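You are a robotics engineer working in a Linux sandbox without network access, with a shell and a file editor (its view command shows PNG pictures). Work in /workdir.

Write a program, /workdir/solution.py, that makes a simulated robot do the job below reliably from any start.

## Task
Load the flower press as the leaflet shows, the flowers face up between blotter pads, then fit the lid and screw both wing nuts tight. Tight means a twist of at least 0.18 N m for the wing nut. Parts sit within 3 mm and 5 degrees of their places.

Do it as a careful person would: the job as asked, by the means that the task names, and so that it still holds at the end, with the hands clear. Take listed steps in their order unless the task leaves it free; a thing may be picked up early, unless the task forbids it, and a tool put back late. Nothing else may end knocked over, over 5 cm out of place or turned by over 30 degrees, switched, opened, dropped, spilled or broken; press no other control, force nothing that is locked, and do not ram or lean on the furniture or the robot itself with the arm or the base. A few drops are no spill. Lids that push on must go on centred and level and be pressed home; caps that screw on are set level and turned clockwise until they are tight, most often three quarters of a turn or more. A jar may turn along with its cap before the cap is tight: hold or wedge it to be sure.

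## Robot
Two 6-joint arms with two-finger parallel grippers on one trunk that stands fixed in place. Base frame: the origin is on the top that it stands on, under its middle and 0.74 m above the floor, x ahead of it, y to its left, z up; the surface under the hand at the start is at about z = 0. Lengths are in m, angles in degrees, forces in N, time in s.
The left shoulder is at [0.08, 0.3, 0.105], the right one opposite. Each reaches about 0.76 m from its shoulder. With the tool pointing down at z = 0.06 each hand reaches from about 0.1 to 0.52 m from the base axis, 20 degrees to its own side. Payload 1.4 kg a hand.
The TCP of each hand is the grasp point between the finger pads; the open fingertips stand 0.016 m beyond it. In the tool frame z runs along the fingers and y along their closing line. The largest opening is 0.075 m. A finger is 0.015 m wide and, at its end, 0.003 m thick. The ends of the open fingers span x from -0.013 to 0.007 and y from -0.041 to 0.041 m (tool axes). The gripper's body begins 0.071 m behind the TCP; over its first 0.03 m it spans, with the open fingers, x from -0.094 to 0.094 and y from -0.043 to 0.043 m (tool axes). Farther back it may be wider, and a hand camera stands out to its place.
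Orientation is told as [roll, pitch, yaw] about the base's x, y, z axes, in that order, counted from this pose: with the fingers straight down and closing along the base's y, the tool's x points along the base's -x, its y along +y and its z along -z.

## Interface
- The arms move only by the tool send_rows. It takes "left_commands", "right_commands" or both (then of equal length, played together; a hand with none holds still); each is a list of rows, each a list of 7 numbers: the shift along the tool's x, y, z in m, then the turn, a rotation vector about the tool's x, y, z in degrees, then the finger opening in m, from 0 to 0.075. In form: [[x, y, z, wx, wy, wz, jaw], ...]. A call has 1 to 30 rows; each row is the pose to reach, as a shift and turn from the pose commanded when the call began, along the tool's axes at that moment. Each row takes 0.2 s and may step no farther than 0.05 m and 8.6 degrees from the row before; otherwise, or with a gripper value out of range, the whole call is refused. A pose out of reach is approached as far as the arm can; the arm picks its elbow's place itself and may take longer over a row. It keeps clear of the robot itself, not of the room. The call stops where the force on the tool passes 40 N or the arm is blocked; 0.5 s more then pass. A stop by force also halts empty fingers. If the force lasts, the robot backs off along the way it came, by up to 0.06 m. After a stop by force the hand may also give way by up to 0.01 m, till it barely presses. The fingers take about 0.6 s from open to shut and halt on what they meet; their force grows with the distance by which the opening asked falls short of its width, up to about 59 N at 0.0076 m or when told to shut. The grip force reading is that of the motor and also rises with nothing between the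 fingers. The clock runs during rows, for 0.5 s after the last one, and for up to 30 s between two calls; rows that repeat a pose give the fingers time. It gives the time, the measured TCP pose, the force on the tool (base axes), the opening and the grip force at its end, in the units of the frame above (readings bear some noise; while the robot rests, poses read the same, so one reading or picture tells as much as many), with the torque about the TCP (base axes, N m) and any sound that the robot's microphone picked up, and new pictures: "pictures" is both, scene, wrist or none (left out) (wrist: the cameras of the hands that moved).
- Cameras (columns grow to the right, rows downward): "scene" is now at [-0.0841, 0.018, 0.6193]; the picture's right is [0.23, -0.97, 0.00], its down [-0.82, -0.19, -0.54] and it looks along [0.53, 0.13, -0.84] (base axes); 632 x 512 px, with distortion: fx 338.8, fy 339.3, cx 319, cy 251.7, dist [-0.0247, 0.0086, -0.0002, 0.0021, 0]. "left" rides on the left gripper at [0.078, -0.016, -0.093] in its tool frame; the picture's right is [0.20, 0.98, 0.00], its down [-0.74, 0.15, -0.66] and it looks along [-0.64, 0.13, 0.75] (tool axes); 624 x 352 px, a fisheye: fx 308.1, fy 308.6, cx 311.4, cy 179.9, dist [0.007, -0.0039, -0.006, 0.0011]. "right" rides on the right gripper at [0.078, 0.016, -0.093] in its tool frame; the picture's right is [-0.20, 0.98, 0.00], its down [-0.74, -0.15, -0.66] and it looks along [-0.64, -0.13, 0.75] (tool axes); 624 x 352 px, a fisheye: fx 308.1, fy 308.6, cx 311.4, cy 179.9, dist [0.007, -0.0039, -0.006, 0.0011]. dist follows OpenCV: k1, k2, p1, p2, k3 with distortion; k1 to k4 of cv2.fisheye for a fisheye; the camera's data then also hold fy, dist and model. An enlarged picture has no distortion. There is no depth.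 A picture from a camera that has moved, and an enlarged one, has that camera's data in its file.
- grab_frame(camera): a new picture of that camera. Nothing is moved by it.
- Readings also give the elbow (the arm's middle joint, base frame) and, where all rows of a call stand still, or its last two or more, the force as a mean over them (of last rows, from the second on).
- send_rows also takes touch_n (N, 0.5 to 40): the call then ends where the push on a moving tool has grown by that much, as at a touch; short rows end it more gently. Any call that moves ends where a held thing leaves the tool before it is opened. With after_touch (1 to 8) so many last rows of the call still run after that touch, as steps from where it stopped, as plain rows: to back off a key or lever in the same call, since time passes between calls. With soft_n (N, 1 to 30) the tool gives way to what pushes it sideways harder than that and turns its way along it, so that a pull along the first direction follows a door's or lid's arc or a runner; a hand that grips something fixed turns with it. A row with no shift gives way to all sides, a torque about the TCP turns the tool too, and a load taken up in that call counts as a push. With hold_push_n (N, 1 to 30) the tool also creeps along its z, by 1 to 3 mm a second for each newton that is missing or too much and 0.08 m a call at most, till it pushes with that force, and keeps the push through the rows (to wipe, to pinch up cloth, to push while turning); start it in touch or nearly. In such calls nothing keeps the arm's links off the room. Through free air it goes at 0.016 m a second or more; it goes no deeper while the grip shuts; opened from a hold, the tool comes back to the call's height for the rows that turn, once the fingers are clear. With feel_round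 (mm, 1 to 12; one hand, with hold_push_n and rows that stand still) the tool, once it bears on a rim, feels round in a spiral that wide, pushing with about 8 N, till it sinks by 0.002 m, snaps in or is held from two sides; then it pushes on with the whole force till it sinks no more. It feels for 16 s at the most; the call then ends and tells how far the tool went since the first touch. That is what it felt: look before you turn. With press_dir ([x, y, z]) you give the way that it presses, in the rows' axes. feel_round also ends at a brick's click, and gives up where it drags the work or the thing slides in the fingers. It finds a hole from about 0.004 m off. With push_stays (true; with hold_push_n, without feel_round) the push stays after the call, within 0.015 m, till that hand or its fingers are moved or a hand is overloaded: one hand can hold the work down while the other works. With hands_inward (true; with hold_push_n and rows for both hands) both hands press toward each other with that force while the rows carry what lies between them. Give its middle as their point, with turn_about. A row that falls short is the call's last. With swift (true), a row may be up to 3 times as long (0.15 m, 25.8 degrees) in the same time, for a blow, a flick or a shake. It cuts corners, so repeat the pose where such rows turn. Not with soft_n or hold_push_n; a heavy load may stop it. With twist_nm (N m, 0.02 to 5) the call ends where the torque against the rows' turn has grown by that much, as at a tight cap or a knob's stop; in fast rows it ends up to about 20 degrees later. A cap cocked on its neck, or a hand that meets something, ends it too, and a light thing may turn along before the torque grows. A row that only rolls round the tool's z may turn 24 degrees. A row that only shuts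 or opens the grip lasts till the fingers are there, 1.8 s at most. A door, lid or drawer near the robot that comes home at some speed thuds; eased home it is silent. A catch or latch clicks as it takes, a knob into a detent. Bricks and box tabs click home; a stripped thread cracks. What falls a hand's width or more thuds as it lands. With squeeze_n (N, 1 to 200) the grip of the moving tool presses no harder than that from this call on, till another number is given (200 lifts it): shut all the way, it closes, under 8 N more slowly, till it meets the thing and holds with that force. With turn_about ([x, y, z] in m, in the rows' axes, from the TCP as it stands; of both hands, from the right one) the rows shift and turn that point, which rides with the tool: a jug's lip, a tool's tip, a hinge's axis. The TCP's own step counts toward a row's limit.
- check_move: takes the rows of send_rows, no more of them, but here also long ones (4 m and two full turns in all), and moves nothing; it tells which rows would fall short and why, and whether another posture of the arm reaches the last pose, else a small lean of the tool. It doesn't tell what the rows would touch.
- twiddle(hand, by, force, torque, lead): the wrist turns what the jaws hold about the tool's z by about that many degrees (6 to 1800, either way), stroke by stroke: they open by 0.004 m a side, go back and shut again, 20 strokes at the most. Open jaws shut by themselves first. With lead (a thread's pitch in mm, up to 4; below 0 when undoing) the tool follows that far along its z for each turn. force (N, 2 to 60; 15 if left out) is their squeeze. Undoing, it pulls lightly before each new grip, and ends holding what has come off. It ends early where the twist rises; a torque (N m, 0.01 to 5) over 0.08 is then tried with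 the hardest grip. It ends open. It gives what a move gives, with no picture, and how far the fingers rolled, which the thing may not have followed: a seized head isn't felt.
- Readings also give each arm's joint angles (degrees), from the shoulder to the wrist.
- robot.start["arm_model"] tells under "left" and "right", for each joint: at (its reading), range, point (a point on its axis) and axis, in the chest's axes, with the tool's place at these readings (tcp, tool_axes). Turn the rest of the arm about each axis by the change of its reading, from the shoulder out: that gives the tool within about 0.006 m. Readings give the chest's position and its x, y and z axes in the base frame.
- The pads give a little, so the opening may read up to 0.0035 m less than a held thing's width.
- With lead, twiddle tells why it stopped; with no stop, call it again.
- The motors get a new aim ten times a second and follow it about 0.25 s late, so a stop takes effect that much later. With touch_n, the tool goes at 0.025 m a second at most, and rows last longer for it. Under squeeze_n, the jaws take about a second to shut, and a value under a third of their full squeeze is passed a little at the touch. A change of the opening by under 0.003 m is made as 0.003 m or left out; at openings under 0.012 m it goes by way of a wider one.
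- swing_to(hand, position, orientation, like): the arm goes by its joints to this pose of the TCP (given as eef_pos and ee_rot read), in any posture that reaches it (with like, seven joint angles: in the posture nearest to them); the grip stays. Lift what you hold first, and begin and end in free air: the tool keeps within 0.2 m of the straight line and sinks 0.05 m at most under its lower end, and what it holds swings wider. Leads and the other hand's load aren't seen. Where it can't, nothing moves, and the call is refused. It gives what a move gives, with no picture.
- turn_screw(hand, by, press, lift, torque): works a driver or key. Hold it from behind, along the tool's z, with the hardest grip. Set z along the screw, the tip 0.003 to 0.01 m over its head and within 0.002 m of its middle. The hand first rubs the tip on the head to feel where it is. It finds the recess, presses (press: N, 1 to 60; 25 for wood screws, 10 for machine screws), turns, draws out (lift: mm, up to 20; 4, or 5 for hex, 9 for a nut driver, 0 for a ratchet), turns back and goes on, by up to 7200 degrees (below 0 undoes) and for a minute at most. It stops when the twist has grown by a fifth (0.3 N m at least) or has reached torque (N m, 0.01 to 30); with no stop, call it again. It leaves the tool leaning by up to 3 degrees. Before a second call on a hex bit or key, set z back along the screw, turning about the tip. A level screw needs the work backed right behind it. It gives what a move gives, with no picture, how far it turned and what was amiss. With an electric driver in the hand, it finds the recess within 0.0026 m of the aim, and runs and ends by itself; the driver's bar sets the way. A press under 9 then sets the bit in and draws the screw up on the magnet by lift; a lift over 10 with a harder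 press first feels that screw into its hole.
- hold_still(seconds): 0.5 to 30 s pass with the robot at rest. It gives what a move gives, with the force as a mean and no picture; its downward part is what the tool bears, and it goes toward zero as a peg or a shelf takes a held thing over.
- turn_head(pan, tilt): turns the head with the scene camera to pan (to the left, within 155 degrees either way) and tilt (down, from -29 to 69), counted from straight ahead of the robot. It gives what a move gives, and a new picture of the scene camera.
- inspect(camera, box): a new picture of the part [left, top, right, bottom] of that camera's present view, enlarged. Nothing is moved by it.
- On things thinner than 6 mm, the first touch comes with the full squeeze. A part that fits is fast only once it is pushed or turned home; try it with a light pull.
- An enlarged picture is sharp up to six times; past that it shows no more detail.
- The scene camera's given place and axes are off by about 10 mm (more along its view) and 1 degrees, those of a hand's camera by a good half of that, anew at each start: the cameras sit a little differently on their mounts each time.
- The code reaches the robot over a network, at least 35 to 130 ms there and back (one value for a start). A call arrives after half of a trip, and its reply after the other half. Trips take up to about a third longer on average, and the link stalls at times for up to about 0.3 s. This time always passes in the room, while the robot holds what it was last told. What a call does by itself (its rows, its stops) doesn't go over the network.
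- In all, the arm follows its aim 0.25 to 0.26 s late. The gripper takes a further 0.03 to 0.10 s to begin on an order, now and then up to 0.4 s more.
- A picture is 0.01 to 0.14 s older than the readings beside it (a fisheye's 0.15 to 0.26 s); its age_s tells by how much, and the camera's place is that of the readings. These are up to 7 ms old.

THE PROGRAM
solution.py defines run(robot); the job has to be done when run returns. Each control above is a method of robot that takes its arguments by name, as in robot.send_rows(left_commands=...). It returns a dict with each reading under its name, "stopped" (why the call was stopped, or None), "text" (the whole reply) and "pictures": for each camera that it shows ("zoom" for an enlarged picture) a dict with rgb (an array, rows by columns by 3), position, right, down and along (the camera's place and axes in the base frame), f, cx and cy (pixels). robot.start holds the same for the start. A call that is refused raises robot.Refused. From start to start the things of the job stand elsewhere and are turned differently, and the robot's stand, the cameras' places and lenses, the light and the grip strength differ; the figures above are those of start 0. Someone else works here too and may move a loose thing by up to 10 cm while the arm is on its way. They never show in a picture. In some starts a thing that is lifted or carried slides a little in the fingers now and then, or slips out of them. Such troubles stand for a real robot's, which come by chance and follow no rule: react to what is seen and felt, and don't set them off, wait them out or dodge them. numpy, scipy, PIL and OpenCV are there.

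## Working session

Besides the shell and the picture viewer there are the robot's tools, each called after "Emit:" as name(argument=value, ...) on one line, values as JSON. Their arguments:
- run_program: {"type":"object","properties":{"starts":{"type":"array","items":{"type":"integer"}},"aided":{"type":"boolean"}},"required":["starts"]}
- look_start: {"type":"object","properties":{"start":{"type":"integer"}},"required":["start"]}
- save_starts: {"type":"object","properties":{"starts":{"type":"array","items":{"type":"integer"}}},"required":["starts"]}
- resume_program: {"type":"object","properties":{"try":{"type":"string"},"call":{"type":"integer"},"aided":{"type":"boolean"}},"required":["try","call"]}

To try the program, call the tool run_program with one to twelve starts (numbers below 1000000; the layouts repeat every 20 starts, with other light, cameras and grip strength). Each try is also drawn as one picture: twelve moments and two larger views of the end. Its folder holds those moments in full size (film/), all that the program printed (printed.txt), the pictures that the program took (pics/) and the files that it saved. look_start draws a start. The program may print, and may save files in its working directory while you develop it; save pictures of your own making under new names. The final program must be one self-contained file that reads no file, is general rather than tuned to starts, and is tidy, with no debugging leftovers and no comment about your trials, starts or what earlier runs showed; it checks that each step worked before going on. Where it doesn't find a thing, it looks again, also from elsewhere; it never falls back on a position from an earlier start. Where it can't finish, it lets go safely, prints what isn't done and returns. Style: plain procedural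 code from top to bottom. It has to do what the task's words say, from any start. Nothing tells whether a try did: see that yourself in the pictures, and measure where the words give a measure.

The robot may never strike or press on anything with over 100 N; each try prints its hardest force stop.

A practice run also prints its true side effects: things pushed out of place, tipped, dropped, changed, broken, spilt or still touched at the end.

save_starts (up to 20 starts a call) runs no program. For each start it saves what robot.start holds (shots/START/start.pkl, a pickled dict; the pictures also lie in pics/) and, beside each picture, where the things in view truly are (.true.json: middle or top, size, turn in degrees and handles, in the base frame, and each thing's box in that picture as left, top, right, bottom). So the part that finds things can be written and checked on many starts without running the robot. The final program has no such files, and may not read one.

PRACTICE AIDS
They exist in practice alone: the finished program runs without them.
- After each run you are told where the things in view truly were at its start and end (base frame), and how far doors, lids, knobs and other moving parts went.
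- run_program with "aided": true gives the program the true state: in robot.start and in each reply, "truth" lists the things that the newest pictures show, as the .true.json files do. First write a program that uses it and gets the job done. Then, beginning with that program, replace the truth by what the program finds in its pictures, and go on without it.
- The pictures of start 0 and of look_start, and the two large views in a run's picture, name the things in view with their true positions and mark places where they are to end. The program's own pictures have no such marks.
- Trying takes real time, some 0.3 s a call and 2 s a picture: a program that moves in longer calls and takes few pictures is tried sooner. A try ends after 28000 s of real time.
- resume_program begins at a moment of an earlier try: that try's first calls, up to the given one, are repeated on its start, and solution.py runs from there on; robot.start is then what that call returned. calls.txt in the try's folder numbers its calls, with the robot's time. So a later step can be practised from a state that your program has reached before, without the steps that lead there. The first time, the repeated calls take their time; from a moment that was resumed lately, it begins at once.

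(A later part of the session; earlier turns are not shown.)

Emit:
run_program(starts=[84,85,86,87,88,89,90,91,92,93,94,95])

```text
start 84: the program ran to its end; ended at 2038 s after 807 calls; force stops 0; side effects: none; picture: runs/050_start84/film.png
truly, at the start (base frame, m): press base middle [0.327, 0.12, 0.052], turned -90.0 degrees; blotter pad middle [0.191, 0.36, 0.019], turned -90.0 degrees; yellow chrysanthemum head middle [0.233, 0.011, 0.013], turned 111.0 degrees; yellow chrysanthemum head middle [0.483, -0.236, 0.01], turned 53.0 degrees; yellow chrysanthemum head middle [0.222, -0.244, 0.008], turned 94.0 degrees; blotter pad middle [0.275, 0.36, 0.019], turned -90.0 degrees; purple aster head middle [0.382, -0.122, 0.013], turned -84.0 degrees; purple aster head middle [0.331, -0.051, 0.013], turned 22.0 degrees; purple aster head middle [0.462, -0.129, 0.013], turned -89.0 degrees; blotter pad middle [0.359, 0.36, 0.019], turned -90.0 degrees; pink daisy head middle [0.406, -0.199, 0.013], turned 93.0 degrees; pink daisy head middle [0.159, -0.02, 0.013], turned -77.0 degrees; pink daisy head middle [0.402, -0.049, 0.013], turned -164.0 degrees; blotter pad middle [0.443, 0.36, 0.019], turned -90.0 degrees; press lid middle [0.424, 0.115, 0.014], turned 83.0 degrees; wing nut middle [0.217, 0.17, 0.017], turned -110.0 degrees
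truly, at the end (base frame, m): press base middle [0.322, 0.123, 0.052], turned -94.0 degrees; blotter pad middle [0.321, 0.123, 0.071], turned 86.0 degrees; yellow chrysanthemum head middle [0.327, 0.169, 0.034], turned 78.0 degrees; blotter pad middle [0.321, 0.123, 0.056], turned -94.0 degrees; purple aster head middle [0.319, 0.074, 0.049], turned -84.0 degrees; purple aster head middle [0.325, 0.17, 0.049], turned -22.0 degrees; purple aster head middle [0.321, 0.122, 0.049], turned -149.0 degrees; blotter pad middle [0.321, 0.122, 0.042], turned -94.0 degrees; pink daisy head middle [0.318, 0.074, 0.064], turned -120.0 degrees; blotter pad middle [0.323, 0.123, 0.027], turned -93.0 degrees; press lid middle [0.322, 0.124, 0.08], turned -94.0 degrees; wing nut middle [0.317, 0.041, 0.095], turned 28.0 degrees; wing nut middle [0.328, 0.206, 0.095], turned -127.0 degrees; yellow t-shirt middle [0.279, -0.373, 0.032], its own corners (two of the hem, then the upper outer ends) [[0.275, -0.294, 0.001], [0.283, -0.366, 0.001], [0.181, -0.422, 0.001], [0.356, -0.318, 0.001]], the middle of its top edge [0.257, -0.457, 0.005], 20% lying open; press board middle [0.317, 0.12, 0.008], turned -90.0 degrees
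The press is loaded and both wing nuts are tight.

start 85: the program ran to its end; ended at 1177 s after 517 calls; force stops 0; side effects: none; picture: runs/050_start85/film.png
truly, at the start (base frame, m): press base middle [0.327, 0.12, 0.052], turned -90.0 degrees; blotter pad middle [0.191, 0.36, 0.019], turned -90.0 degrees; yellow chrysanthemum head middle [0.207, -0.013, 0.013], turned 153.0 degrees; yellow chrysanthemum head middle [0.315, -0.228, 0.013], turned 42.0 degrees; yellow chrysanthemum head middle [0.407, -0.121, 0.013], turned -86.0 degrees; blotter pad middle [0.275, 0.36, 0.019], turned -90.0 degrees; purple aster head middle [0.226, -0.082, 0.013], turned -26.0 degrees; purple aster head middle [0.341, -0.021, 0.013], turned -173.0 degrees; purple aster head middle [0.441, -0.186, 0.013], turned 156.0 degrees; blotter pad middle [0.359, 0.36, 0.019], turned -90.0 degrees; pink daisy head middle [0.243, -0.155, 0.013], turned -173.0 degrees; pink daisy head middle [0.293, -0.095, 0.013], turned 102.0 degrees; pink daisy head middle [0.402, -0.049, 0.013], turned -164.0 degrees; blotter pad middle [0.443, 0.36, 0.019], turned -90.0 degrees; press lid middle [0.439, 0.12, 0.014], turned -90.0 degrees; wing nut middle [0.231, 0.183, 0.017], turned -154.0 degrees
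truly, at the end (base frame, m): press base middle [0.326, 0.122, 0.052], turned -91.0 degrees; blotter pad middle [0.325, 0.123, 0.071], turned 90.0 degrees; yellow chrysanthemum head middle [0.326, 0.17, 0.034], turned 125.0 degrees; yellow chrysanthemum head middle [0.324, 0.074, 0.034], turned 16.0 degrees; yellow chrysanthemum head middle [0.325, 0.121, 0.034], turned -85.0 degrees; blotter pad middle [0.327, 0.121, 0.057], turned -91.0 degrees; purple aster head middle [0.327, 0.169, 0.049], turned -26.0 degrees; purple aster head middle [0.326, 0.073, 0.049], turned -126.0 degrees; purple aster head middle [0.327, 0.122, 0.049], turned 166.0 degrees; blotter pad middle [0.327, 0.121, 0.042], turned -91.0 degrees; pink daisy head middle [0.326, 0.074, 0.064], turned 177.0 degrees; pink daisy head middle [0.328, 0.168, 0.064], turned 161.0 degrees; pink daisy head middle [0.327, 0.122, 0.064], turned -171.0 degrees; blotter pad middle [0.325, 0.122, 0.027], turned -91.0 degrees; press lid middle [0.326, 0.123, 0.08], turned -90.0 degrees; wing nut middle [0.324, 0.039, 0.099], turned 77.0 degrees
Stopped: a wing nut could not be screwed down. Not done: the wing nuts, the last check.
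The right hand could not be taken all the way aside.

start 86: the program ran to its end; ended at 2094 s after 869 calls; force stops 0; side effects: none; picture: runs/050_start86/film.png
truly, at the start (base frame, m): press base middle [0.372, 0.141, 0.052], turned 110.0 degrees; blotter pad middle [0.241, 0.41, 0.019], turned -90.0 degrees; yellow chrysanthemum head middle [0.498, -0.06, 0.013], turned -3.0 degrees; yellow chrysanthemum head middle [0.396, -0.136, 0.013], turned -145.0 degrees; yellow chrysanthemum head middle [0.295, -0.127, 0.013], turned 176.0 degrees; blotter pad middle [0.325, 0.41, 0.019], turned -90.0 degrees; purple aster head middle [0.278, -0.056, 0.013], turned -88.0 degrees; purple aster head middle [0.382, -0.035, 0.013], turned -108.0 degrees; purple aster head middle [0.492, -0.186, 0.01], turned 24.0 degrees; blotter pad middle [0.409, 0.41, 0.019], turned -90.0 degrees; pink daisy head middle [0.221, 0.024, 0.013], turned -87.0 degrees; pink daisy head middle [0.27, -0.187, 0.01], turned 85.0 degrees; pink daisy head middle [0.44, -0.04, 0.013], turned -101.0 degrees; blotter pad middle [0.493, 0.41, 0.019], turned -90.0 degrees; press lid middle [0.489, 0.17, 0.014], turned -90.0 degrees; wing nut middle [0.267, 0.22, 0.017], turned -110.0 degrees
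truly, at the end (base frame, m): press base middle [0.37, 0.138, 0.052], turned 109.0 degrees; blotter pad middle [0.369, 0.138, 0.071], turned -72.0 degrees; yellow chrysanthemum head middle [0.385, 0.091, 0.034], turned 13.0 degrees; blotter pad middle [0.37, 0.137, 0.056], turned -71.0 degrees; purple aster head middle [0.382, 0.092, 0.049], turned -29.0 degrees; blotter pad middle [0.369, 0.138, 0.042], turned -71.0 degrees; pink daisy head middle [0.369, 0.137, 0.064], turned -137.0 degrees; blotter pad middle [0.37, 0.137, 0.027], turned -71.0 degrees; press lid middle [0.369, 0.138, 0.08], turned 109.0 degrees; wing nut middle [0.344, 0.217, 0.095], turned -120.0 degrees; wing nut middle [0.397, 0.059, 0.095], turned 177.0 degrees; yellow t-shirt middle [0.329, -0.323, 0.032], its own corners (two of the hem, then the upper outer ends) [[0.325, -0.244, 0.001], [0.333, -0.316, 0.001], [0.231, -0.372, 0.001], [0.406, -0.268, 0.001]], the middle of its top edge [0.307, -0.407, 0.005], 20% lying open; press board middle [0.367, 0.17, 0.008], turned -90.0 degrees
The press is loaded and both wing nuts are tight.

start 87: the program ran to its end; ended at 2176 s after 897 calls; force stops 0; side effects: none; picture: runs/050_start87/film.png
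truly, at the start (base frame, m): press base middle [0.335, 0.102, 0.052], turned -91.0 degrees; blotter pad middle [0.191, 0.36, 0.019], turned -90.0 degrees; yellow chrysanthemum head middle [0.163, 0.003, 0.013], turned 13.0 degrees; yellow chrysanthemum head middle [0.293, -0.242, 0.009], turned -174.0 degrees; yellow chrysanthemum head middle [0.457, -0.132, 0.013], turned 89.0 degrees; blotter pad middle [0.275, 0.36, 0.019], turned -90.0 degrees; purple aster head middle [0.358, -0.241, 0.009], turned 91.0 degrees; purple aster head middle [0.317, -0.045, 0.013], turned 8.0 degrees; purple aster head middle [0.473, -0.189, 0.013], turned 156.0 degrees; blotter pad middle [0.359, 0.36, 0.019], turned -90.0 degrees; pink daisy head middle [0.255, -0.053, 0.013], turned -22.0 degrees; pink daisy head middle [0.289, -0.118, 0.013], turned -136.0 degrees; pink daisy head middle [0.448, -0.058, 0.013], turned -28.0 degrees; blotter pad middle [0.443, 0.36, 0.019], turned -90.0 degrees; press lid middle [0.439, 0.12, 0.014], turned -90.0 degrees; wing nut middle [0.204, 0.154, 0.017], turned 84.0 degrees
truly, at the end (base frame, m): press base middle [0.33, 0.105, 0.052], turned -89.0 degrees; blotter pad middle [0.331, 0.104, 0.071], turned 91.0 degrees; yellow chrysanthemum head middle [0.329, 0.153, 0.034], turned -6.0 degrees; yellow chrysanthemum head middle [0.332, 0.057, 0.034], turned 45.0 degrees; blotter pad middle [0.331, 0.104, 0.056], turned -89.0 degrees; purple aster head middle [0.33, 0.152, 0.049], turned -78.0 degrees; blotter pad middle [0.331, 0.104, 0.042], turned -89.0 degrees; pink daisy head middle [0.33, 0.152, 0.064], turned -50.0 degrees; pink daisy head middle [0.33, 0.104, 0.064], turned -62.0 degrees; blotter pad middle [0.331, 0.105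, 0.027], turned -89.0 degrees; press lid middle [0.329, 0.105, 0.08], turned -89.0 degrees; wing nut middle [0.331, 0.022, 0.095], turned 170.0 degrees; wing nut middle [0.329, 0.188, 0.095], turned -167.0 degrees; yellow t-shirt middle [0.279, -0.373, 0.032], its own corners (two of the hem, then the upper outer ends) [[0.275, -0.294, 0.001], [0.283, -0.366, 0.001], [0.181, -0.422, 0.001], [0.356, -0.318, 0.001]], the middle of its top edge [0.257, -0.457, 0.005], 20% lying open; press board middle [0.317, 0.12, 0.008], turned -90.0 degrees
The press is loaded and both wing nuts are tight.

start 88: the program ran to its end; ended at 1972 s after 774 calls; force stops 0; side effects: none; picture: runs/050_start88/film.png
truly, at the start (base frame, m): press base middle [0.327, 0.12, 0.052], turned -90.0 degrees; blotter pad middle [0.191, 0.36, 0.019], turned -90.0 degrees; yellow chrysanthemum head middle [0.257, -0.024, 0.013], turned -18.0 degrees; yellow chrysanthemum head middle [0.491, -0.204, 0.009], turned -90.0 degrees; yellow chrysanthemum head middle [0.407, -0.121, 0.013], turned -86.0 degrees; blotter pad middle [0.275, 0.36, 0.019], turned -90.0 degrees; purple aster head middle [0.478, -0.141, 0.013], turned -85.0 degrees; purple aster head middle [0.317, -0.045, 0.013], turned 8.0 degrees; purple aster head middle [0.403, -0.241, 0.009], turned 8.0 degrees; blotter pad middle [0.359, 0.36, 0.019], turned -90.0 degrees; pink daisy head middle [0.375, -0.183, 0.013], turned -76.0 degrees; pink daisy head middle [0.322, -0.117, 0.013], turned 149.0 degrees; pink daisy head middle [0.402, -0.049, 0.013], turned -164.0 degrees; blotter pad middle [0.443, 0.36, 0.019], turned -90.0 degrees; press lid middle [0.439, 0.12, 0.014], turned -90.0 degrees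; wing nut middle [0.217, 0.17, 0.017], turned -110.0 degrees
truly, at the end (base frame, m): press base middle [0.328, 0.125, 0.052], turned -95.0 degrees; blotter pad middle [0.326, 0.123, 0.071], turned 85.0 degrees; yellow chrysanthemum head middle [0.332, 0.17, 0.034], turned -55.0 degrees; yellow chrysanthemum head middle [0.325, 0.075, 0.034], turned -153.0 degrees; blotter pad middle [0.327, 0.124, 0.056], turned -95.0 degrees; purple aster head middle [0.323, 0.075, 0.049], turned 91.0 degrees; purple aster head middle [0.331, 0.17, 0.049], turned -79.0 degrees; blotter pad middle [0.327, 0.124, 0.042], turned -95.0 degrees; pink daisy head middle [0.33, 0.171, 0.064], turned 160.0 degrees; blotter pad middle [0.328, 0.123, 0.027], turned -95.0 degrees; press lid middle [0.327, 0.124, 0.08], turned -95.0 degrees; wing nut middle [0.321, 0.042, 0.095], turned 29.0 degrees; wing nut middle [0.334, 0.207, 0.095], turned 52.0 degrees; yellow t-shirt middle [0.279, -0.373, 0.032], its own corners (two of the hem, then the upper outer ends) [[0.275, -0.294, 0.001], [0.283, -0.366, 0.001], [0.181, -0.422, 0.001], [0.356, -0.318, 0.001]], the middle of its top edge [0.257, -0.457, 0.005], 20% lying open; press board middle [0.317, 0.12, 0.008], turned -90.0 degrees
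The press is loaded and both wing nuts are tight.

start 89: the program ran to its end; ended at 2156 s after 897 calls; force stops 0; side effects: none; picture: runs/050_start89/film.png
truly, at the start (base frame, m): press base middle [0.327, 0.12, 0.052], turned -90.0 degrees; blotter pad middle [0.191, 0.36, 0.019], turned -90.0 degrees; yellow chrysanthemum head middle [0.174, -0.027, 0.013], turned 129.0 degrees; yellow chrysanthemum head middle [0.322, -0.236, 0.01], turned -54.0 degrees; yellow chrysanthemum head middle [0.49, -0.181, 0.01], turned -122.0 degrees; blotter pad middle [0.275, 0.36, 0.019], turned -90.0 degrees; purple aster head middle [0.237, -0.113, 0.013], turned -39.0 degrees; purple aster head middle [0.337, -0.042, 0.013], turned 154.0 degrees; purple aster head middle [0.392, -0.239, 0.009], turned -180.0 degrees; blotter pad middle [0.359, 0.36, 0.019], turned -90.0 degrees; pink daisy head middle [0.212, -0.183, 0.013], turned -173.0 degrees; pink daisy head middle [0.353, -0.111, 0.013], turned -175.0 degrees; pink daisy head middle [0.45, -0.054, 0.013], turned 172.0 degrees; blotter pad middle [0.443, 0.36, 0.019], turned -90.0 degrees; press lid middle [0.439, 0.12, 0.014], turned -90.0 degrees; wing nut middle [0.217, 0.17, 0.017], turned -110.0 degrees
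truly, at the end (base frame, m): press base middle [0.326, 0.121, 0.052], turned -93.0 degrees; blotter pad middle [0.325, 0.122, 0.071], turned 87.0 degrees; blotter pad middle [0.327, 0.121, 0.056], turned -92.0 degrees; purple aster head middle [0.326, 0.169, 0.049], turned 85.0 degrees; blotter pad middle [0.325, 0.121, 0.042], turned -92.0 degrees; pink daisy head middle [0.327, 0.122, 0.064], turned 83.0 degrees; blotter pad middle [0.325, 0.122, 0.027], turned -92.0 degrees; press lid middle [0.325, 0.121, 0.08], turned -92.0 degrees; wing nut middle [0.322, 0.038, 0.095], turned -17.0 degrees; wing nut middle [0.33, 0.203, 0.095], turned -165.0 degrees; yellow t-shirt middle [0.279, -0.373, 0.032], its own corners (two of the hem, then the upper outer ends) [[0.275, -0.294, 0.001], [0.283, -0.366, 0.001], [0.181, -0.422, 0.001], [0.356, -0.318, 0.001]], the middle of its top edge [0.257, -0.457, 0.005], 20% lying open; press board middle [0.317, 0.12, 0.008], turned -90.0 degrees
The press is loaded and both wing nuts are tight.

start 90: the program ran to its end; ended at 1901 s after 755 calls; force stops 0; side effects: none; picture: runs/050_start90/film.png
truly, at the start (base frame, m): press base middle [0.327, 0.12, 0.052], turned -90.0 degrees; blotter pad middle [0.191, 0.36, 0.019], turned -90.0 degrees; yellow chrysanthemum head middle [0.184, 0.008, 0.013], turned 10.0 degrees; yellow chrysanthemum head middle [0.319, -0.218, 0.013], turned -19.0 degrees; yellow chrysanthemum head middle [0.322, -0.122, 0.013], turned -89.0 degrees; blotter pad middle [0.275, 0.36, 0.019], turned -90.0 degrees; purple aster head middle [0.209, -0.126, 0.013], turned -105.0 degrees; purple aster head middle [0.351, -0.026, 0.013], turned 96.0 degrees; purple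 aster head middle [0.487, -0.215, 0.011], turned -129.0 degrees; blotter pad middle [0.359, 0.36, 0.019], turned -90.0 degrees; pink daisy head middle [0.418, -0.178, 0.013], turned 129.0 degrees; pink daisy head middle [0.216, -0.052, 0.013], turned 103.0 degrees; pink daisy head middle [0.434, -0.076, 0.013], turned -77.0 degrees; blotter pad middle [0.443, 0.36, 0.019], turned -90.0 degrees; press lid middle [0.439, 0.12, 0.014], turned -90.0 degrees; wing nut middle [0.217, 0.17, 0.017], turned -110.0 degrees
truly, at the end (base frame, m): press base middle [0.327, 0.122, 0.052], turned -94.0 degrees; blotter pad middle [0.325, 0.122, 0.071], turned 86.0 degrees; yellow chrysanthemum head middle [0.33, 0.17, 0.034], turned -19.0 degrees; blotter pad middle [0.326, 0.121, 0.056], turned -94.0 degrees; purple aster head middle [0.329, 0.169, 0.049], turned 124.0 degrees; blotter pad middle [0.326, 0.121, 0.042], turned -94.0 degrees; pink daisy head middle [0.323, 0.072, 0.064], turned -136.0 degrees; blotter pad middle [0.326, 0.123, 0.027], turned -93.0 degrees; press lid middle [0.326, 0.121, 0.08], turned -93.0 degrees; wing nut middle [0.321, 0.039, 0.095], turned 22.0 degrees; wing nut middle [0.332, 0.205, 0.095], turned -134.0 degrees; yellow t-shirt middle [0.279, -0.373, 0.032], its own corners (two of the hem, then the upper outer ends) [[0.275, -0.294, 0.001], [0.283, -0.366, 0.001], [0.181, -0.422, 0.001], [0.356, -0.318, 0.001]], the middle of its top edge [0.257, -0.457, 0.005], 20% lying open; press board middle [0.317, 0.12, 0.008], turned -90.0 degrees
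The press is loaded and both wing nuts are tight.

start 91: the program ran to its end; ended at 1866 s after 709 calls; force stops 0; side effects: none; picture: runs/050_start91/film.png
truly, at the start (base frame, m): press base middle [0.327, 0.12, 0.052], turned -90.0 degrees; blotter pad middle [0.191, 0.36, 0.019], turned -90.0 degrees; yellow chrysanthemum head middle [0.226, 0.0, 0.013], turned 104.0 degrees; yellow chrysanthemum head middle [0.341, -0.212, 0.013], turned 9.0 degrees; yellow chrysanthemum head middle [0.275, -0.232, 0.012], turned -160.0 degrees; blotter pad middle [0.275, 0.36, 0.019], turned -90.0 degrees; purple aster head middle [0.229, -0.062, 0.013], turned -142.0 degrees; purple aster head middle [0.322, -0.073, 0.013], turned -90.0 degrees; purple aster head middle [0.447, -0.182, 0.013], turned 65.0 degrees; blotter pad middle [0.359, 0.36, 0.019], turned -90.0 degrees; pink daisy head middle [0.212, -0.205, 0.013], turned -15.0 degrees; pink daisy head middle [0.141, 0.011, 0.009], turned 28.0 degrees; pink daisy head middle [0.454, -0.023, 0.013], turned 115.0 degrees; blotter pad middle [0.443, 0.36, 0.019], turned -90.0 degrees; press lid middle [0.439, 0.12, 0.014], turned -90.0 degrees; wing nut middle [0.217, 0.17, 0.017], turned -110.0 degrees
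truly, at the end (base frame, m): press base middle [0.326, 0.121, 0.052], turned -97.0 degrees; blotter pad middle [0.326, 0.12, 0.071], turned 83.0 degrees; yellow chrysanthemum head middle [0.332, 0.168, 0.034], turned 68.0 degrees; blotter pad middle [0.326, 0.121, 0.056], turned -97.0 degrees; purple aster head middle [0.319, 0.074, 0.049], turned -47.0 degrees; blotter pad middle [0.326, 0.12, 0.042], turned -97.0 degrees; pink daisy head middle [0.321, 0.079, 0.063], turned 82.0 degrees; blotter pad middle [0.326, 0.12, 0.027], turned -97.0 degrees; press lid middle [0.325, 0.122, 0.08], turned -97.0 degrees; wing nut middle [0.316, 0.039, 0.095], turned 31.0 degrees; wing nut middle [0.336, 0.203, 0.095], turned 51.0 degrees; yellow t-shirt middle [0.279, -0.373, 0.032], its own corners (two of the hem, then the upper outer ends) [[0.275, -0.294, 0.001], [0.283, -0.366, 0.001], [0.181, -0.422, 0.001], [0.356, -0.318, 0.001]], the middle of its top edge [0.257, -0.457, 0.005], 20% lying open; press board middle [0.317, 0.12, 0.008], turned -90.0 degrees
The press is loaded and both wing nuts are tight.

start 92: the program ran to its end; ended at 1996 s after 817 calls; force stops 0; side effects: none; picture: runs/050_start92/film.png
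truly, at the start (base frame, m): press base middle [0.327, 0.12, 0.052], turned -90.0 degrees; blotter pad middle [0.191, 0.36, 0.019], turned -90.0 degrees; yellow chrysanthemum head middle [0.246, -0.176, 0.013], turned 6.0 degrees; yellow chrysanthemum head middle [0.261, -0.044, 0.013], turned 20.0 degrees; yellow chrysanthemum head middle [0.136, -0.001, 0.008], turned 104.0 degrees; blotter pad middle [0.275, 0.36, 0.019], turned -90.0 degrees; purple aster head middle [0.393, -0.211, 0.013], turned -81.0 degrees; purple aster head middle [0.323, -0.026, 0.013], turned -176.0 degrees; purple aster head middle [0.227, -0.237, 0.01], turned 100.0 degrees; blotter pad middle [0.359, 0.36, 0.019], turned -90.0 degrees; pink daisy head middle [0.439, -0.115, 0.013], turned 133.0 degrees; pink daisy head middle [0.213, -0.115, 0.013], turned -40.0 degrees; pink daisy head middle [0.444, -0.034, 0.013], turned -130.0 degrees; blotter pad middle [0.443, 0.36, 0.019], turned -90.0 degrees; press lid middle [0.439, 0.12, 0.014], turned -90.0 degrees; wing nut middle [0.217, 0.17, 0.017], turned -110.0 degrees
truly, at the end (base frame, m): press base middle [0.327, 0.122, 0.052], turned -93.0 degrees; blotter pad middle [0.328, 0.121, 0.071], turned 87.0 degrees; blotter pad middle [0.327, 0.122, 0.057], turned -94.0 degrees; purple aster head middle [0.331, 0.169, 0.049], turned 128.0 degrees; blotter pad middle [0.328, 0.12, 0.042], turned -94.0 degrees; pink daisy head middle [0.324, 0.073, 0.064], turned 91.0 degrees; pink daisy head middle [0.328, 0.121, 0.064], turned -86.0 degrees; blotter pad middle [0.328, 0.121, 0.027], turned -93.0 degrees; press lid middle [0.327, 0.123, 0.08], turned -93.0 degrees; wing nut middle [0.322, 0.039, 0.095], turned -14.0 degrees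; wing nut middle [0.332, 0.205, 0.095], turned 12.0 degrees; yellow t-shirt middle [0.279, -0.373, 0.032], its own corners (two of the hem, then the upper outer ends) [[0.275, -0.294, 0.001], [0.283, -0.366, 0.001], [0.181, -0.422, 0.001], [0.356, -0.318, 0.001]], the middle of its top edge [0.257, -0.457, 0.005], 20% lying open; press board middle [0.317, 0.12, 0.008], turned -90.0 degrees
The press is loaded and both wing nuts are tight.

start 93: the program ran to its end; ended at 1956 s after 773 calls; force stops 0; side effects: none; picture: runs/050_start93/film.png
truly, at the start (base frame, m): press base middle [0.327, 0.12, 0.052], turned -90.0 degrees; blotter pad middle [0.191, 0.36, 0.019], turned -90.0 degrees; yellow chrysanthemum head middle [0.213, -0.008, 0.013], turned -34.0 degrees; yellow chrysanthemum head middle [0.35, -0.204, 0.013], turned -107.0 degrees; yellow chrysanthemum head middle [0.274, -0.211, 0.013], turned 12.0 degrees; blotter pad middle [0.275, 0.36, 0.019], turned -90.0 degrees; purple aster head middle [0.237, -0.113, 0.013], turned -39.0 degrees; purple aster head middle [0.317, -0.045, 0.013], turned 8.0 degrees; purple aster head middle [0.489, -0.123, 0.01], turned -172.0 degrees; blotter pad middle [0.359, 0.36, 0.019], turned -90.0 degrees; pink daisy head middle [0.21, -0.234, 0.011], turned -92.0 degrees; pink daisy head middle [0.339, -0.132, 0.013], turned -120.0 degrees; pink daisy head middle [0.404, -0.028, 0.013], turned -74.0 degrees; blotter pad middle [0.443, 0.36, 0.019], turned -90.0 degrees; press lid middle [0.439, 0.12, 0.014], turned -90.0 degrees; wing nut middle [0.217, 0.17, 0.017], turned -110.0 degrees
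truly, at the end (base frame, m): press base middle [0.325, 0.123, 0.052], turned -86.0 degrees; blotter pad middle [0.324, 0.123, 0.071], turned 94.0 degrees; yellow chrysanthemum head middle [0.321, 0.172, 0.034], turned -59.0 degrees; blotter pad middle [0.324, 0.123, 0.056], turned -86.0 degrees; purple aster head middle [0.321, 0.171, 0.049], turned -91.0 degrees; purple aster head middle [0.325, 0.123, 0.049], turned -132.0 degrees; blotter pad middle [0.325, 0.123, 0.042], turned -86.0 degrees; pink daisy head middle [0.321, 0.17, 0.064], turned -153.0 degrees; blotter pad middle [0.324, 0.124, 0.027], turned -86.0 degrees; press lid middle [0.324, 0.123, 0.08], turned -86.0 degrees; wing nut middle [0.331, 0.04, 0.095], turned -6.0 degrees; wing nut middle [0.319, 0.206, 0.095], turned -153.0 degrees; yellow t-shirt middle [0.279, -0.373, 0.032], its own corners (two of the hem, then the upper outer ends) [[0.275, -0.294, 0.001], [0.283, -0.366, 0.001], [0.181, -0.422, 0.001], [0.356, -0.318, 0.001]], the middle of its top edge [0.257, -0.457, 0.005], 20% lying open; press board middle [0.317, 0.12, 0.008], turned -90.0 degrees
The press is loaded and both wing nuts are tight.

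start 94: the program ran to its end; ended at 2008 s after 798 calls; force stops 0; side effects: none; picture: runs/050_start94/film.png
truly, at the start (base frame, m): press base middle [0.327, 0.12, 0.052], turned -90.0 degrees; blotter pad middle [0.191, 0.36, 0.019], turned -90.0 degrees; yellow chrysanthemum head middle [0.232, -0.041, 0.013], turned -180.0 degrees; yellow chrysanthemum head middle [0.344, -0.216, 0.013], turned 115.0 degrees; yellow chrysanthemum head middle [0.473, -0.147, 0.013], turned 6.0 degrees; blotter pad middle [0.275, 0.36, 0.019], turned -90.0 degrees; purple aster head middle [0.217, -0.092, 0.013], turned -1.0 degrees; purple aster head middle [0.309, -0.026, 0.013], turned 169.0 degrees; purple aster head middle [0.47, -0.229, 0.013], turned 130.0 degrees; blotter pad middle [0.359, 0.36, 0.019], turned -90.0 degrees; pink daisy head middle [0.216, -0.174, 0.013], turned 96.0 degrees; pink daisy head middle [0.394, -0.139, 0.013], turned 25.0 degrees; pink daisy head middle [0.43, -0.043, 0.013], turned 22.0 degrees; blotter pad middle [0.443, 0.36, 0.019], turned -90.0 degrees; press lid middle [0.439, 0.12, 0.014], turned -90.0 degrees; wing nut middle [0.217, 0.17, 0.017], turned -110.0 degrees
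truly, at the end (base frame, m): press base middle [0.33, 0.129, 0.052], turned -88.0 degrees; blotter pad middle [0.328, 0.128, 0.071], turned 92.0 degrees; yellow chrysanthemum head middle [0.331, 0.127, 0.034], turned 93.0 degrees; blotter pad middle [0.33, 0.127, 0.056], turned -87.0 degrees; purple aster head middle [0.328, 0.175, 0.049], turned 135.0 degrees; blotter pad middle [0.33, 0.127, 0.042], turned -88.0 degrees; pink daisy head middle [0.33, 0.127, 0.064], turned 24.0 degrees; pink daisy head middle [0.331, 0.079, 0.064], turned -62.0 degrees; blotter pad middle [0.331, 0.128, 0.027], turned -88.0 degrees; press lid middle [0.328, 0.127, 0.08], turned -88.0 degrees; wing nut middle [0.333, 0.046, 0.095], turned -9.0 degrees; wing nut middle [0.326, 0.212, 0.095], turned 16.0 degrees; yellow t-shirt middle [0.279, -0.373, 0.032], its own corners (two of the hem, then the upper outer ends) [[0.275, -0.294, 0.001], [0.283, -0.366, 0.001], [0.181, -0.422, 0.001], [0.356, -0.318, 0.001]], the middle of its top edge [0.257, -0.457, 0.005], 20% lying open; press board middle [0.317, 0.12, 0.008], turned -90.0 degrees
The press is loaded and both wing nuts are tight.

start 95: the program ran to its end; ended at 2099 s after 848 calls; force stops 0; side effects: none; picture: runs/050_start95/film.png
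truly, at the start (base frame, m): press base middle [0.327, 0.12, 0.052], turned -90.0 degrees; blotter pad middle [0.191, 0.36, 0.019], turned -90.0 degrees; yellow chrysanthemum head middle [0.171, -0.012, 0.013], turned -117.0 degrees; yellow chrysanthemum head middle [0.372, -0.198, 0.013], turned -67.0 degrees; yellow chrysanthemum head middle [0.407, -0.121, 0.013], turned -86.0 degrees; blotter pad middle [0.275, 0.36, 0.019], turned -90.0 degrees; purple aster head middle [0.237, -0.113, 0.013], turned -39.0 degrees; purple aster head middle [0.318, -0.098, 0.013], turned 44.0 degrees; purple aster head middle [0.464, -0.235, 0.011], turned 26.0 degrees; blotter pad middle [0.359, 0.36, 0.019], turned -90.0 degrees; pink daisy head middle [0.207, -0.184, 0.013], turned 26.0 degrees; pink daisy head middle [0.492, -0.157, 0.009], turned 26.0 degrees; pink daisy head middle [0.402, -0.049, 0.013], turned -164.0 degrees; blotter pad middle [0.443, 0.36, 0.019], turned -90.0 degrees; press lid middle [0.439, 0.12, 0.014], turned -90.0 degrees; wing nut middle [0.202, 0.179, 0.017], turned -12.0 degrees
truly, at the end (base frame, m): press base middle [0.327, 0.12, 0.052], turned -93.0 degrees; blotter pad middle [0.327, 0.119, 0.071], turned 88.0 degrees; yellow chrysanthemum head middle [0.325, 0.071, 0.034], turned -74.0 degrees; blotter pad middle [0.326, 0.12, 0.056], turned -93.0 degrees; purple aster head middle [0.325, 0.071, 0.049], turned 119.0 degrees; blotter pad middle [0.328, 0.119, 0.042], turned -93.0 degrees; pink daisy head middle [0.326, 0.119, 0.064], turned 61.0 degrees; pink daisy head middle [0.329, 0.169, 0.064], turned 173.0 degrees; blotter pad middle [0.327, 0.119, 0.027], turned -93.0 degrees; press lid middle [0.327, 0.12, 0.08], turned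 -92.0 degrees; wing nut middle [0.324, 0.037, 0.095], turned -15.0 degrees; wing nut middle [0.331, 0.203, 0.095], turned -125.0 degrees; yellow t-shirt middle [0.279, -0.373, 0.032], its own corners (two of the hem, then the upper outer ends) [[0.275, -0.294, 0.001], [0.283, -0.366, 0.001], [0.181, -0.422, 0.001], [0.356, -0.318, 0.001]], the middle of its top edge [0.257, -0.457, 0.005], 20% lying open; press board middle [0.317, 0.12, 0.008], turned -90.0 degrees
The press is loaded and both wing nuts are tight.
```

```bash
cd /workdir; ls runs/050_start85 runs/050_start85/film; tail -70 runs/050_start85/calls.txt | tr '\n' ';'; ls runs/050_start85/pics | tail -30 | tr '\n' ' '
```

```text
runs/050_start85:
calls.txt
film
film.png
pics
printed.txt
solution.py

runs/050_start85/film:
00_0s.png
01_50s.png
02_102s.png
03_131s.png
04_188s.png
05_271s.png
06_384s.png
07_527s.png
08_726s.png
09_851s.png
10_1009s.png
11_1177s.png
448 1027.4 s send_rows;449 1028.8 s send_rows;450 1030.8 s send_rows;451 1030.8 s inspect;452 1034.0 s send_rows;453 1034.1 s inspect;454 1036.5 s send_rows;455 1039.7 s send_rows;456 1042.5 s send_rows;457 1045.6 s send_rows;458 1047.0 s send_rows;459 1048.3 s send_rows;460 1049.7 s send_rows;461 1051.1 s send_rows;462 1052.4 s send_rows;463 1054.4 s send_rows;464 1054.4 s inspect;465 1062.9 s send_rows;466 1064.7 s send_rows;467 1071.2 s send_rows;468 1072.4 s send_rows;469 1072.5 s inspect;470 1074.1 s send_rows;471 1079.9 s send_rows;472 1080.0 s inspect;473 1085.2 s send_rows;474 1085.2 s inspect;475 1086.6 s send_rows;476 1091.4 s send_rows;477 1091.4 s inspect;478 1096.6 s send_rows;479 1096.7 s inspect;480 1098.1 s send_rows;481 1102.9 s send_rows;482 1102.9 s inspect;483 1103.0 s inspect;484 1109.1 s send_rows;485 1109.1 s inspect;486 1114.2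 s send_rows;487 1114.3 s inspect;488 1116.8 s send_rows;489 1121.8 s send_rows;490 1121.9 s inspect;491 1122.0 s inspect;492 1128.1 s send_rows;493 1128.1 s inspect;494 1134.8 s send_rows;495 1135.8 s send_rows;496 1135.9 s inspect;497 1138.8 s send_rows;498 1145.0 s send_rows;499 1145.0 s inspect;500 1145.1 s inspect;501 1151.3 s send_rows;502 1152.1 s swing_to;503 1158.3 s send_rows;504 1158.3 s inspect;505 1162.2 s send_rows;506 1162.2 s inspect;507 1166.5 s send_rows;508 1167.3 s send_rows;509 1169.5 s send_rows;510 1170.2 s swing_to;511 1171.2 s send_rows;512 1172.2 s send_rows;513 1173.2 s send_rows;514 1174.2 s send_rows;515 1175.1 s send_rows;516 1175.9 s swing_to;517 1176.9 s send_rows;527_zoom.json 527_zoom.png 530_zoom.json 530_zoom.png 532_zoom.json 532_zoom.png 535_zoom.json 535_zoom.png 536_zoom.json 536_zoom.png 538_zoom.json 538_zoom.png 540_zoom.json 540_zoom.png 544_zoom.json 544_zoom.png 545_zoom.json 545_zoom.png 547_zoom.json 547_zoom.png 550_zoom.json 550_zoom.png 553_zoom.json 553_zoom.png 554_zoom.json 554_zoom.png 558_zoom.json 558_zoom.png 560_zoom.json 560_zoom.png 
```

View /workdir/runs/050_start85/film.png

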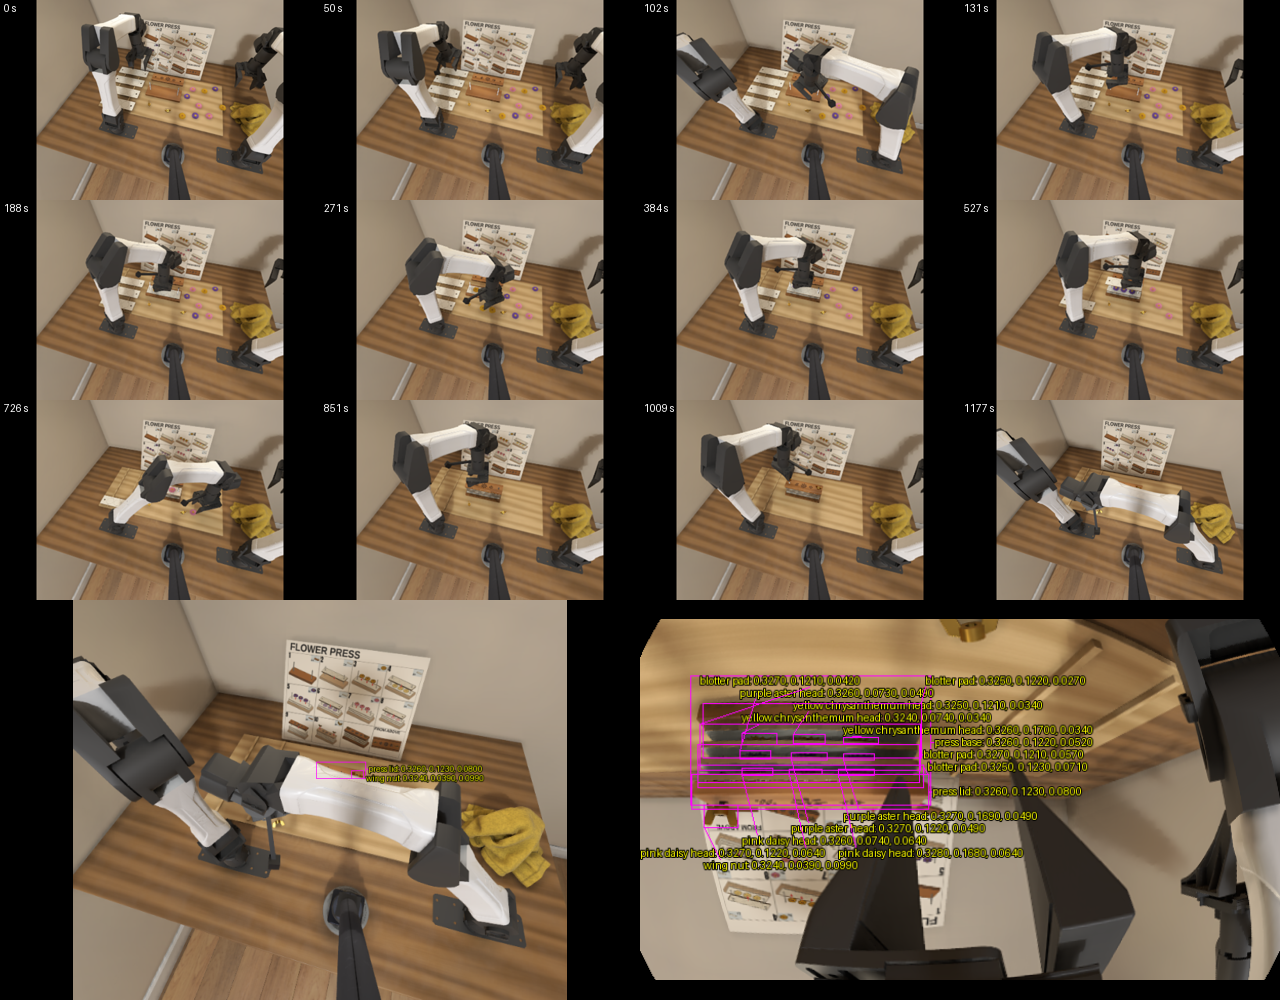

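```bash
cd /workdir; for d in runs/050_*; do echo $d $(stat -c %y $d/solution.py | cut -c12-19) $(stat -c %y $d/pics/$(ls $d/pics | head -1) | cut -c12-19) $(stat -c %y $d/calls.txt | cut -c12-19) $(stat -c %y $d/film.png | cut -c12-19); done; nproc; uptime; ps aux --sort=-%cpu | head -5 | cut -c1-150; ls runs/050_start85/pics | grep png | tail -42 | tr '\n' ' '; sed -n '395,447p' runs/050_start85/calls.txt | tr '\n' ';'; cat mont.py
```

```text
runs/050_start84 04:09:33 00:00:00 00:00:00 00:00:00
runs/050_start85 04:09:14 00:00:00 00:00:00 00:00:00
runs/050_start86 04:09:15 00:00:00 00:00:00 00:00:00
runs/050_start87 04:09:16 00:00:00 00:00:00 00:00:00
runs/050_start88 04:09:48 00:00:00 00:00:00 00:00:00
runs/050_start89 04:09:31 00:00:00 00:00:00 00:00:00
runs/050_start90 04:09:32 00:00:00 00:00:00 00:00:00
runs/050_start91 04:09:16 00:00:00 00:00:00 00:00:00
runs/050_start92 04:09:30 00:00:00 00:00:00 00:00:00
runs/050_start93 04:09:49 00:00:00 00:00:00 00:00:00
runs/050_start94 04:09:51 00:00:00 00:00:00 00:00:00
runs/050_start95 04:09:51 00:00:00 00:00:00 00:00:00
2
 07:13:01 up 1 day,  9:05,  0 users,  load average: 0.00, 0.00, 0.00
USER       PID %CPU %MEM    VSZ   RSS TTY      STAT START   TIME COMMAND
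agent    19460  3.4  0.0   5780  3064 ?        S    07:13   0:00 bash /dev/fd/3
root     11569  0.6  0.0      0     0 ?        I    Dec30   4:46 [kdamond.0]
root         1  0.5  0.3  69536 16136 ?        S<Ll Dec29  11:13 /process_api --firecracker-init --addr 0.0.0.0:2024 --max-ws-buffer-size 32768 --bloc
390_zoom.png 395_zoom.png 397_zoom.png 404_zoom.png 415_zoom.png 420_zoom.png 423_zoom.png 424_zoom.png 426_zoom.png 428_zoom.png 433_zoom.png 444_zoom.png 450_zoom.png 452_zoom.png 458_zoom.png 460_zoom.png 467_zoom.png 468_zoom.png 470_zoom.png 477_zoom.png 486_zoom.png 488_zoom.png 503_zoom.png 505_zoom.png 516_zoom.png 522_zoom.png 525_zoom.png 527_zoom.png 530_zoom.png 532_zoom.png 535_zoom.png 536_zoom.png 538_zoom.png 540_zoom.png 544_zoom.png 545_zoom.png 547_zoom.png 550_zoom.png 553_zoom.png 554_zoom.png 558_zoom.png 560_zoom.png 395 895.0 s inspect;396 905.1 s send_rows;397 906.4 s send_rows;398 913.1 s send_rows;399 914.8 s send_rows;400 914.9 s inspect;401 917.5 s send_rows;402 917.5 s inspect;403 919.0 s send_rows;404 930.1 s send_rows;405 931.3 s send_rows;406 937.9 s send_rows;407 939.6 s send_rows;408 939.7 s inspect;409 942.3 s send_rows;410 942.4 s inspect;411 943.8 s send_rows;412 956.0 s send_rows;413 957.3 s send_rows;414 961.3 s send_rows;415 964.9 s send_rows;416 964.9 s inspect;417 965.0 s inspect;418 969.3 s send_rows;419 969.4 s inspect;420 972.3 s send_rows;421 975.9 s send_rows;422 977.3 s send_rows;423 978.4 s send_rows;424 985.0 s send_rows;425 988.1 s send_rows;426 988.2 s inspect;427 990.6 s send_rows;428 993.8 s send_rows;429 995.1 s send_rows;430 996.6 s send_rows;431 998.0 s send_rows;432 999.5 s send_rows;433 1000.9 s send_rows;434 1002.8 s send_rows;435 1002.9 s inspect;436 1006.1 s send_rows;437 1006.2 s inspect;438 1008.6 s send_rows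;439 1012.0 s send_rows;440 1013.3 s send_rows;441 1014.7 s send_rows;442 1016.1 s send_rows;443 1017.4 s send_rows;444 1020.2 s send_rows;445 1023.4 s send_rows;446 1024.7 s send_rows;447 1026.1 s send_rows;import sys, cv2, numpy as np
# usage: mont.py out cols [scale] files...
out=sys.argv[1]; cols=int(sys.argv[2]); sc=float(sys.argv[3]); fs=sys.argv[4:]
ims=[]
for f in fs:
    im=cv2.imread(f)
    if sc!=1: im=cv2.resize(im,None,fx=sc,fy=sc,interpolation=cv2.INTER_AREA if sc<1 else cv2.INTER_CUBIC)
    cv2.putText(im,'/'.join(f.split('/')[-3:]).replace('pics/','').replace('.png',''),(3,12),0,0.4,(0,255,0),1)
    ims.append(im)
H=max(i.shape[0] for i in ims); W=max(i.shape[1] for i in ims)
rows=(len(ims)+cols-1)//cols
M=np.zeros((rows*H,cols*W,3),np.uint8)
for k,im in enumerate(ims):
    M[k//cols*H:k//cols*H+im.shape[0],k%cols*W:k%cols*W+im.shape[1]]=im
cv2.imwrite(out,M)
```

```bash
cd /workdir; for d in runs/050_start84 runs/050_start85 runs/050_start87; do stat -c '%n %z' $d/film.png $d/calls.txt $d; done; P=runs/050_start85/pics; python3 mont.py tmp/a.png 6 0.42 $(for n in 468 470 477 486 488 503 505 516 522 525 527 530 532 535 536 538 540 544 545 547 550 553 554 558; do echo $P/${n}_zoom.png; done)
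```

```text
runs/050_start84/film.png 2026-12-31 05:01:21.369273938 +0000
runs/050_start84/calls.txt 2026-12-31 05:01:21.373273938 +0000
runs/050_start84 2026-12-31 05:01:21.445273941 +0000
runs/050_start85/film.png 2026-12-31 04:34:13.781205289 +0000
runs/050_start85/calls.txt 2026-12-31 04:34:13.785205289 +0000
runs/050_start85 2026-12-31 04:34:13.929205296 +0000
runs/050_start87/film.png 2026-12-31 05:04:27.629281794 +0000
runs/050_start87/calls.txt 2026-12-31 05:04:27.633281795 +0000
runs/050_start87 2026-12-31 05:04:27.713281798 +0000
```

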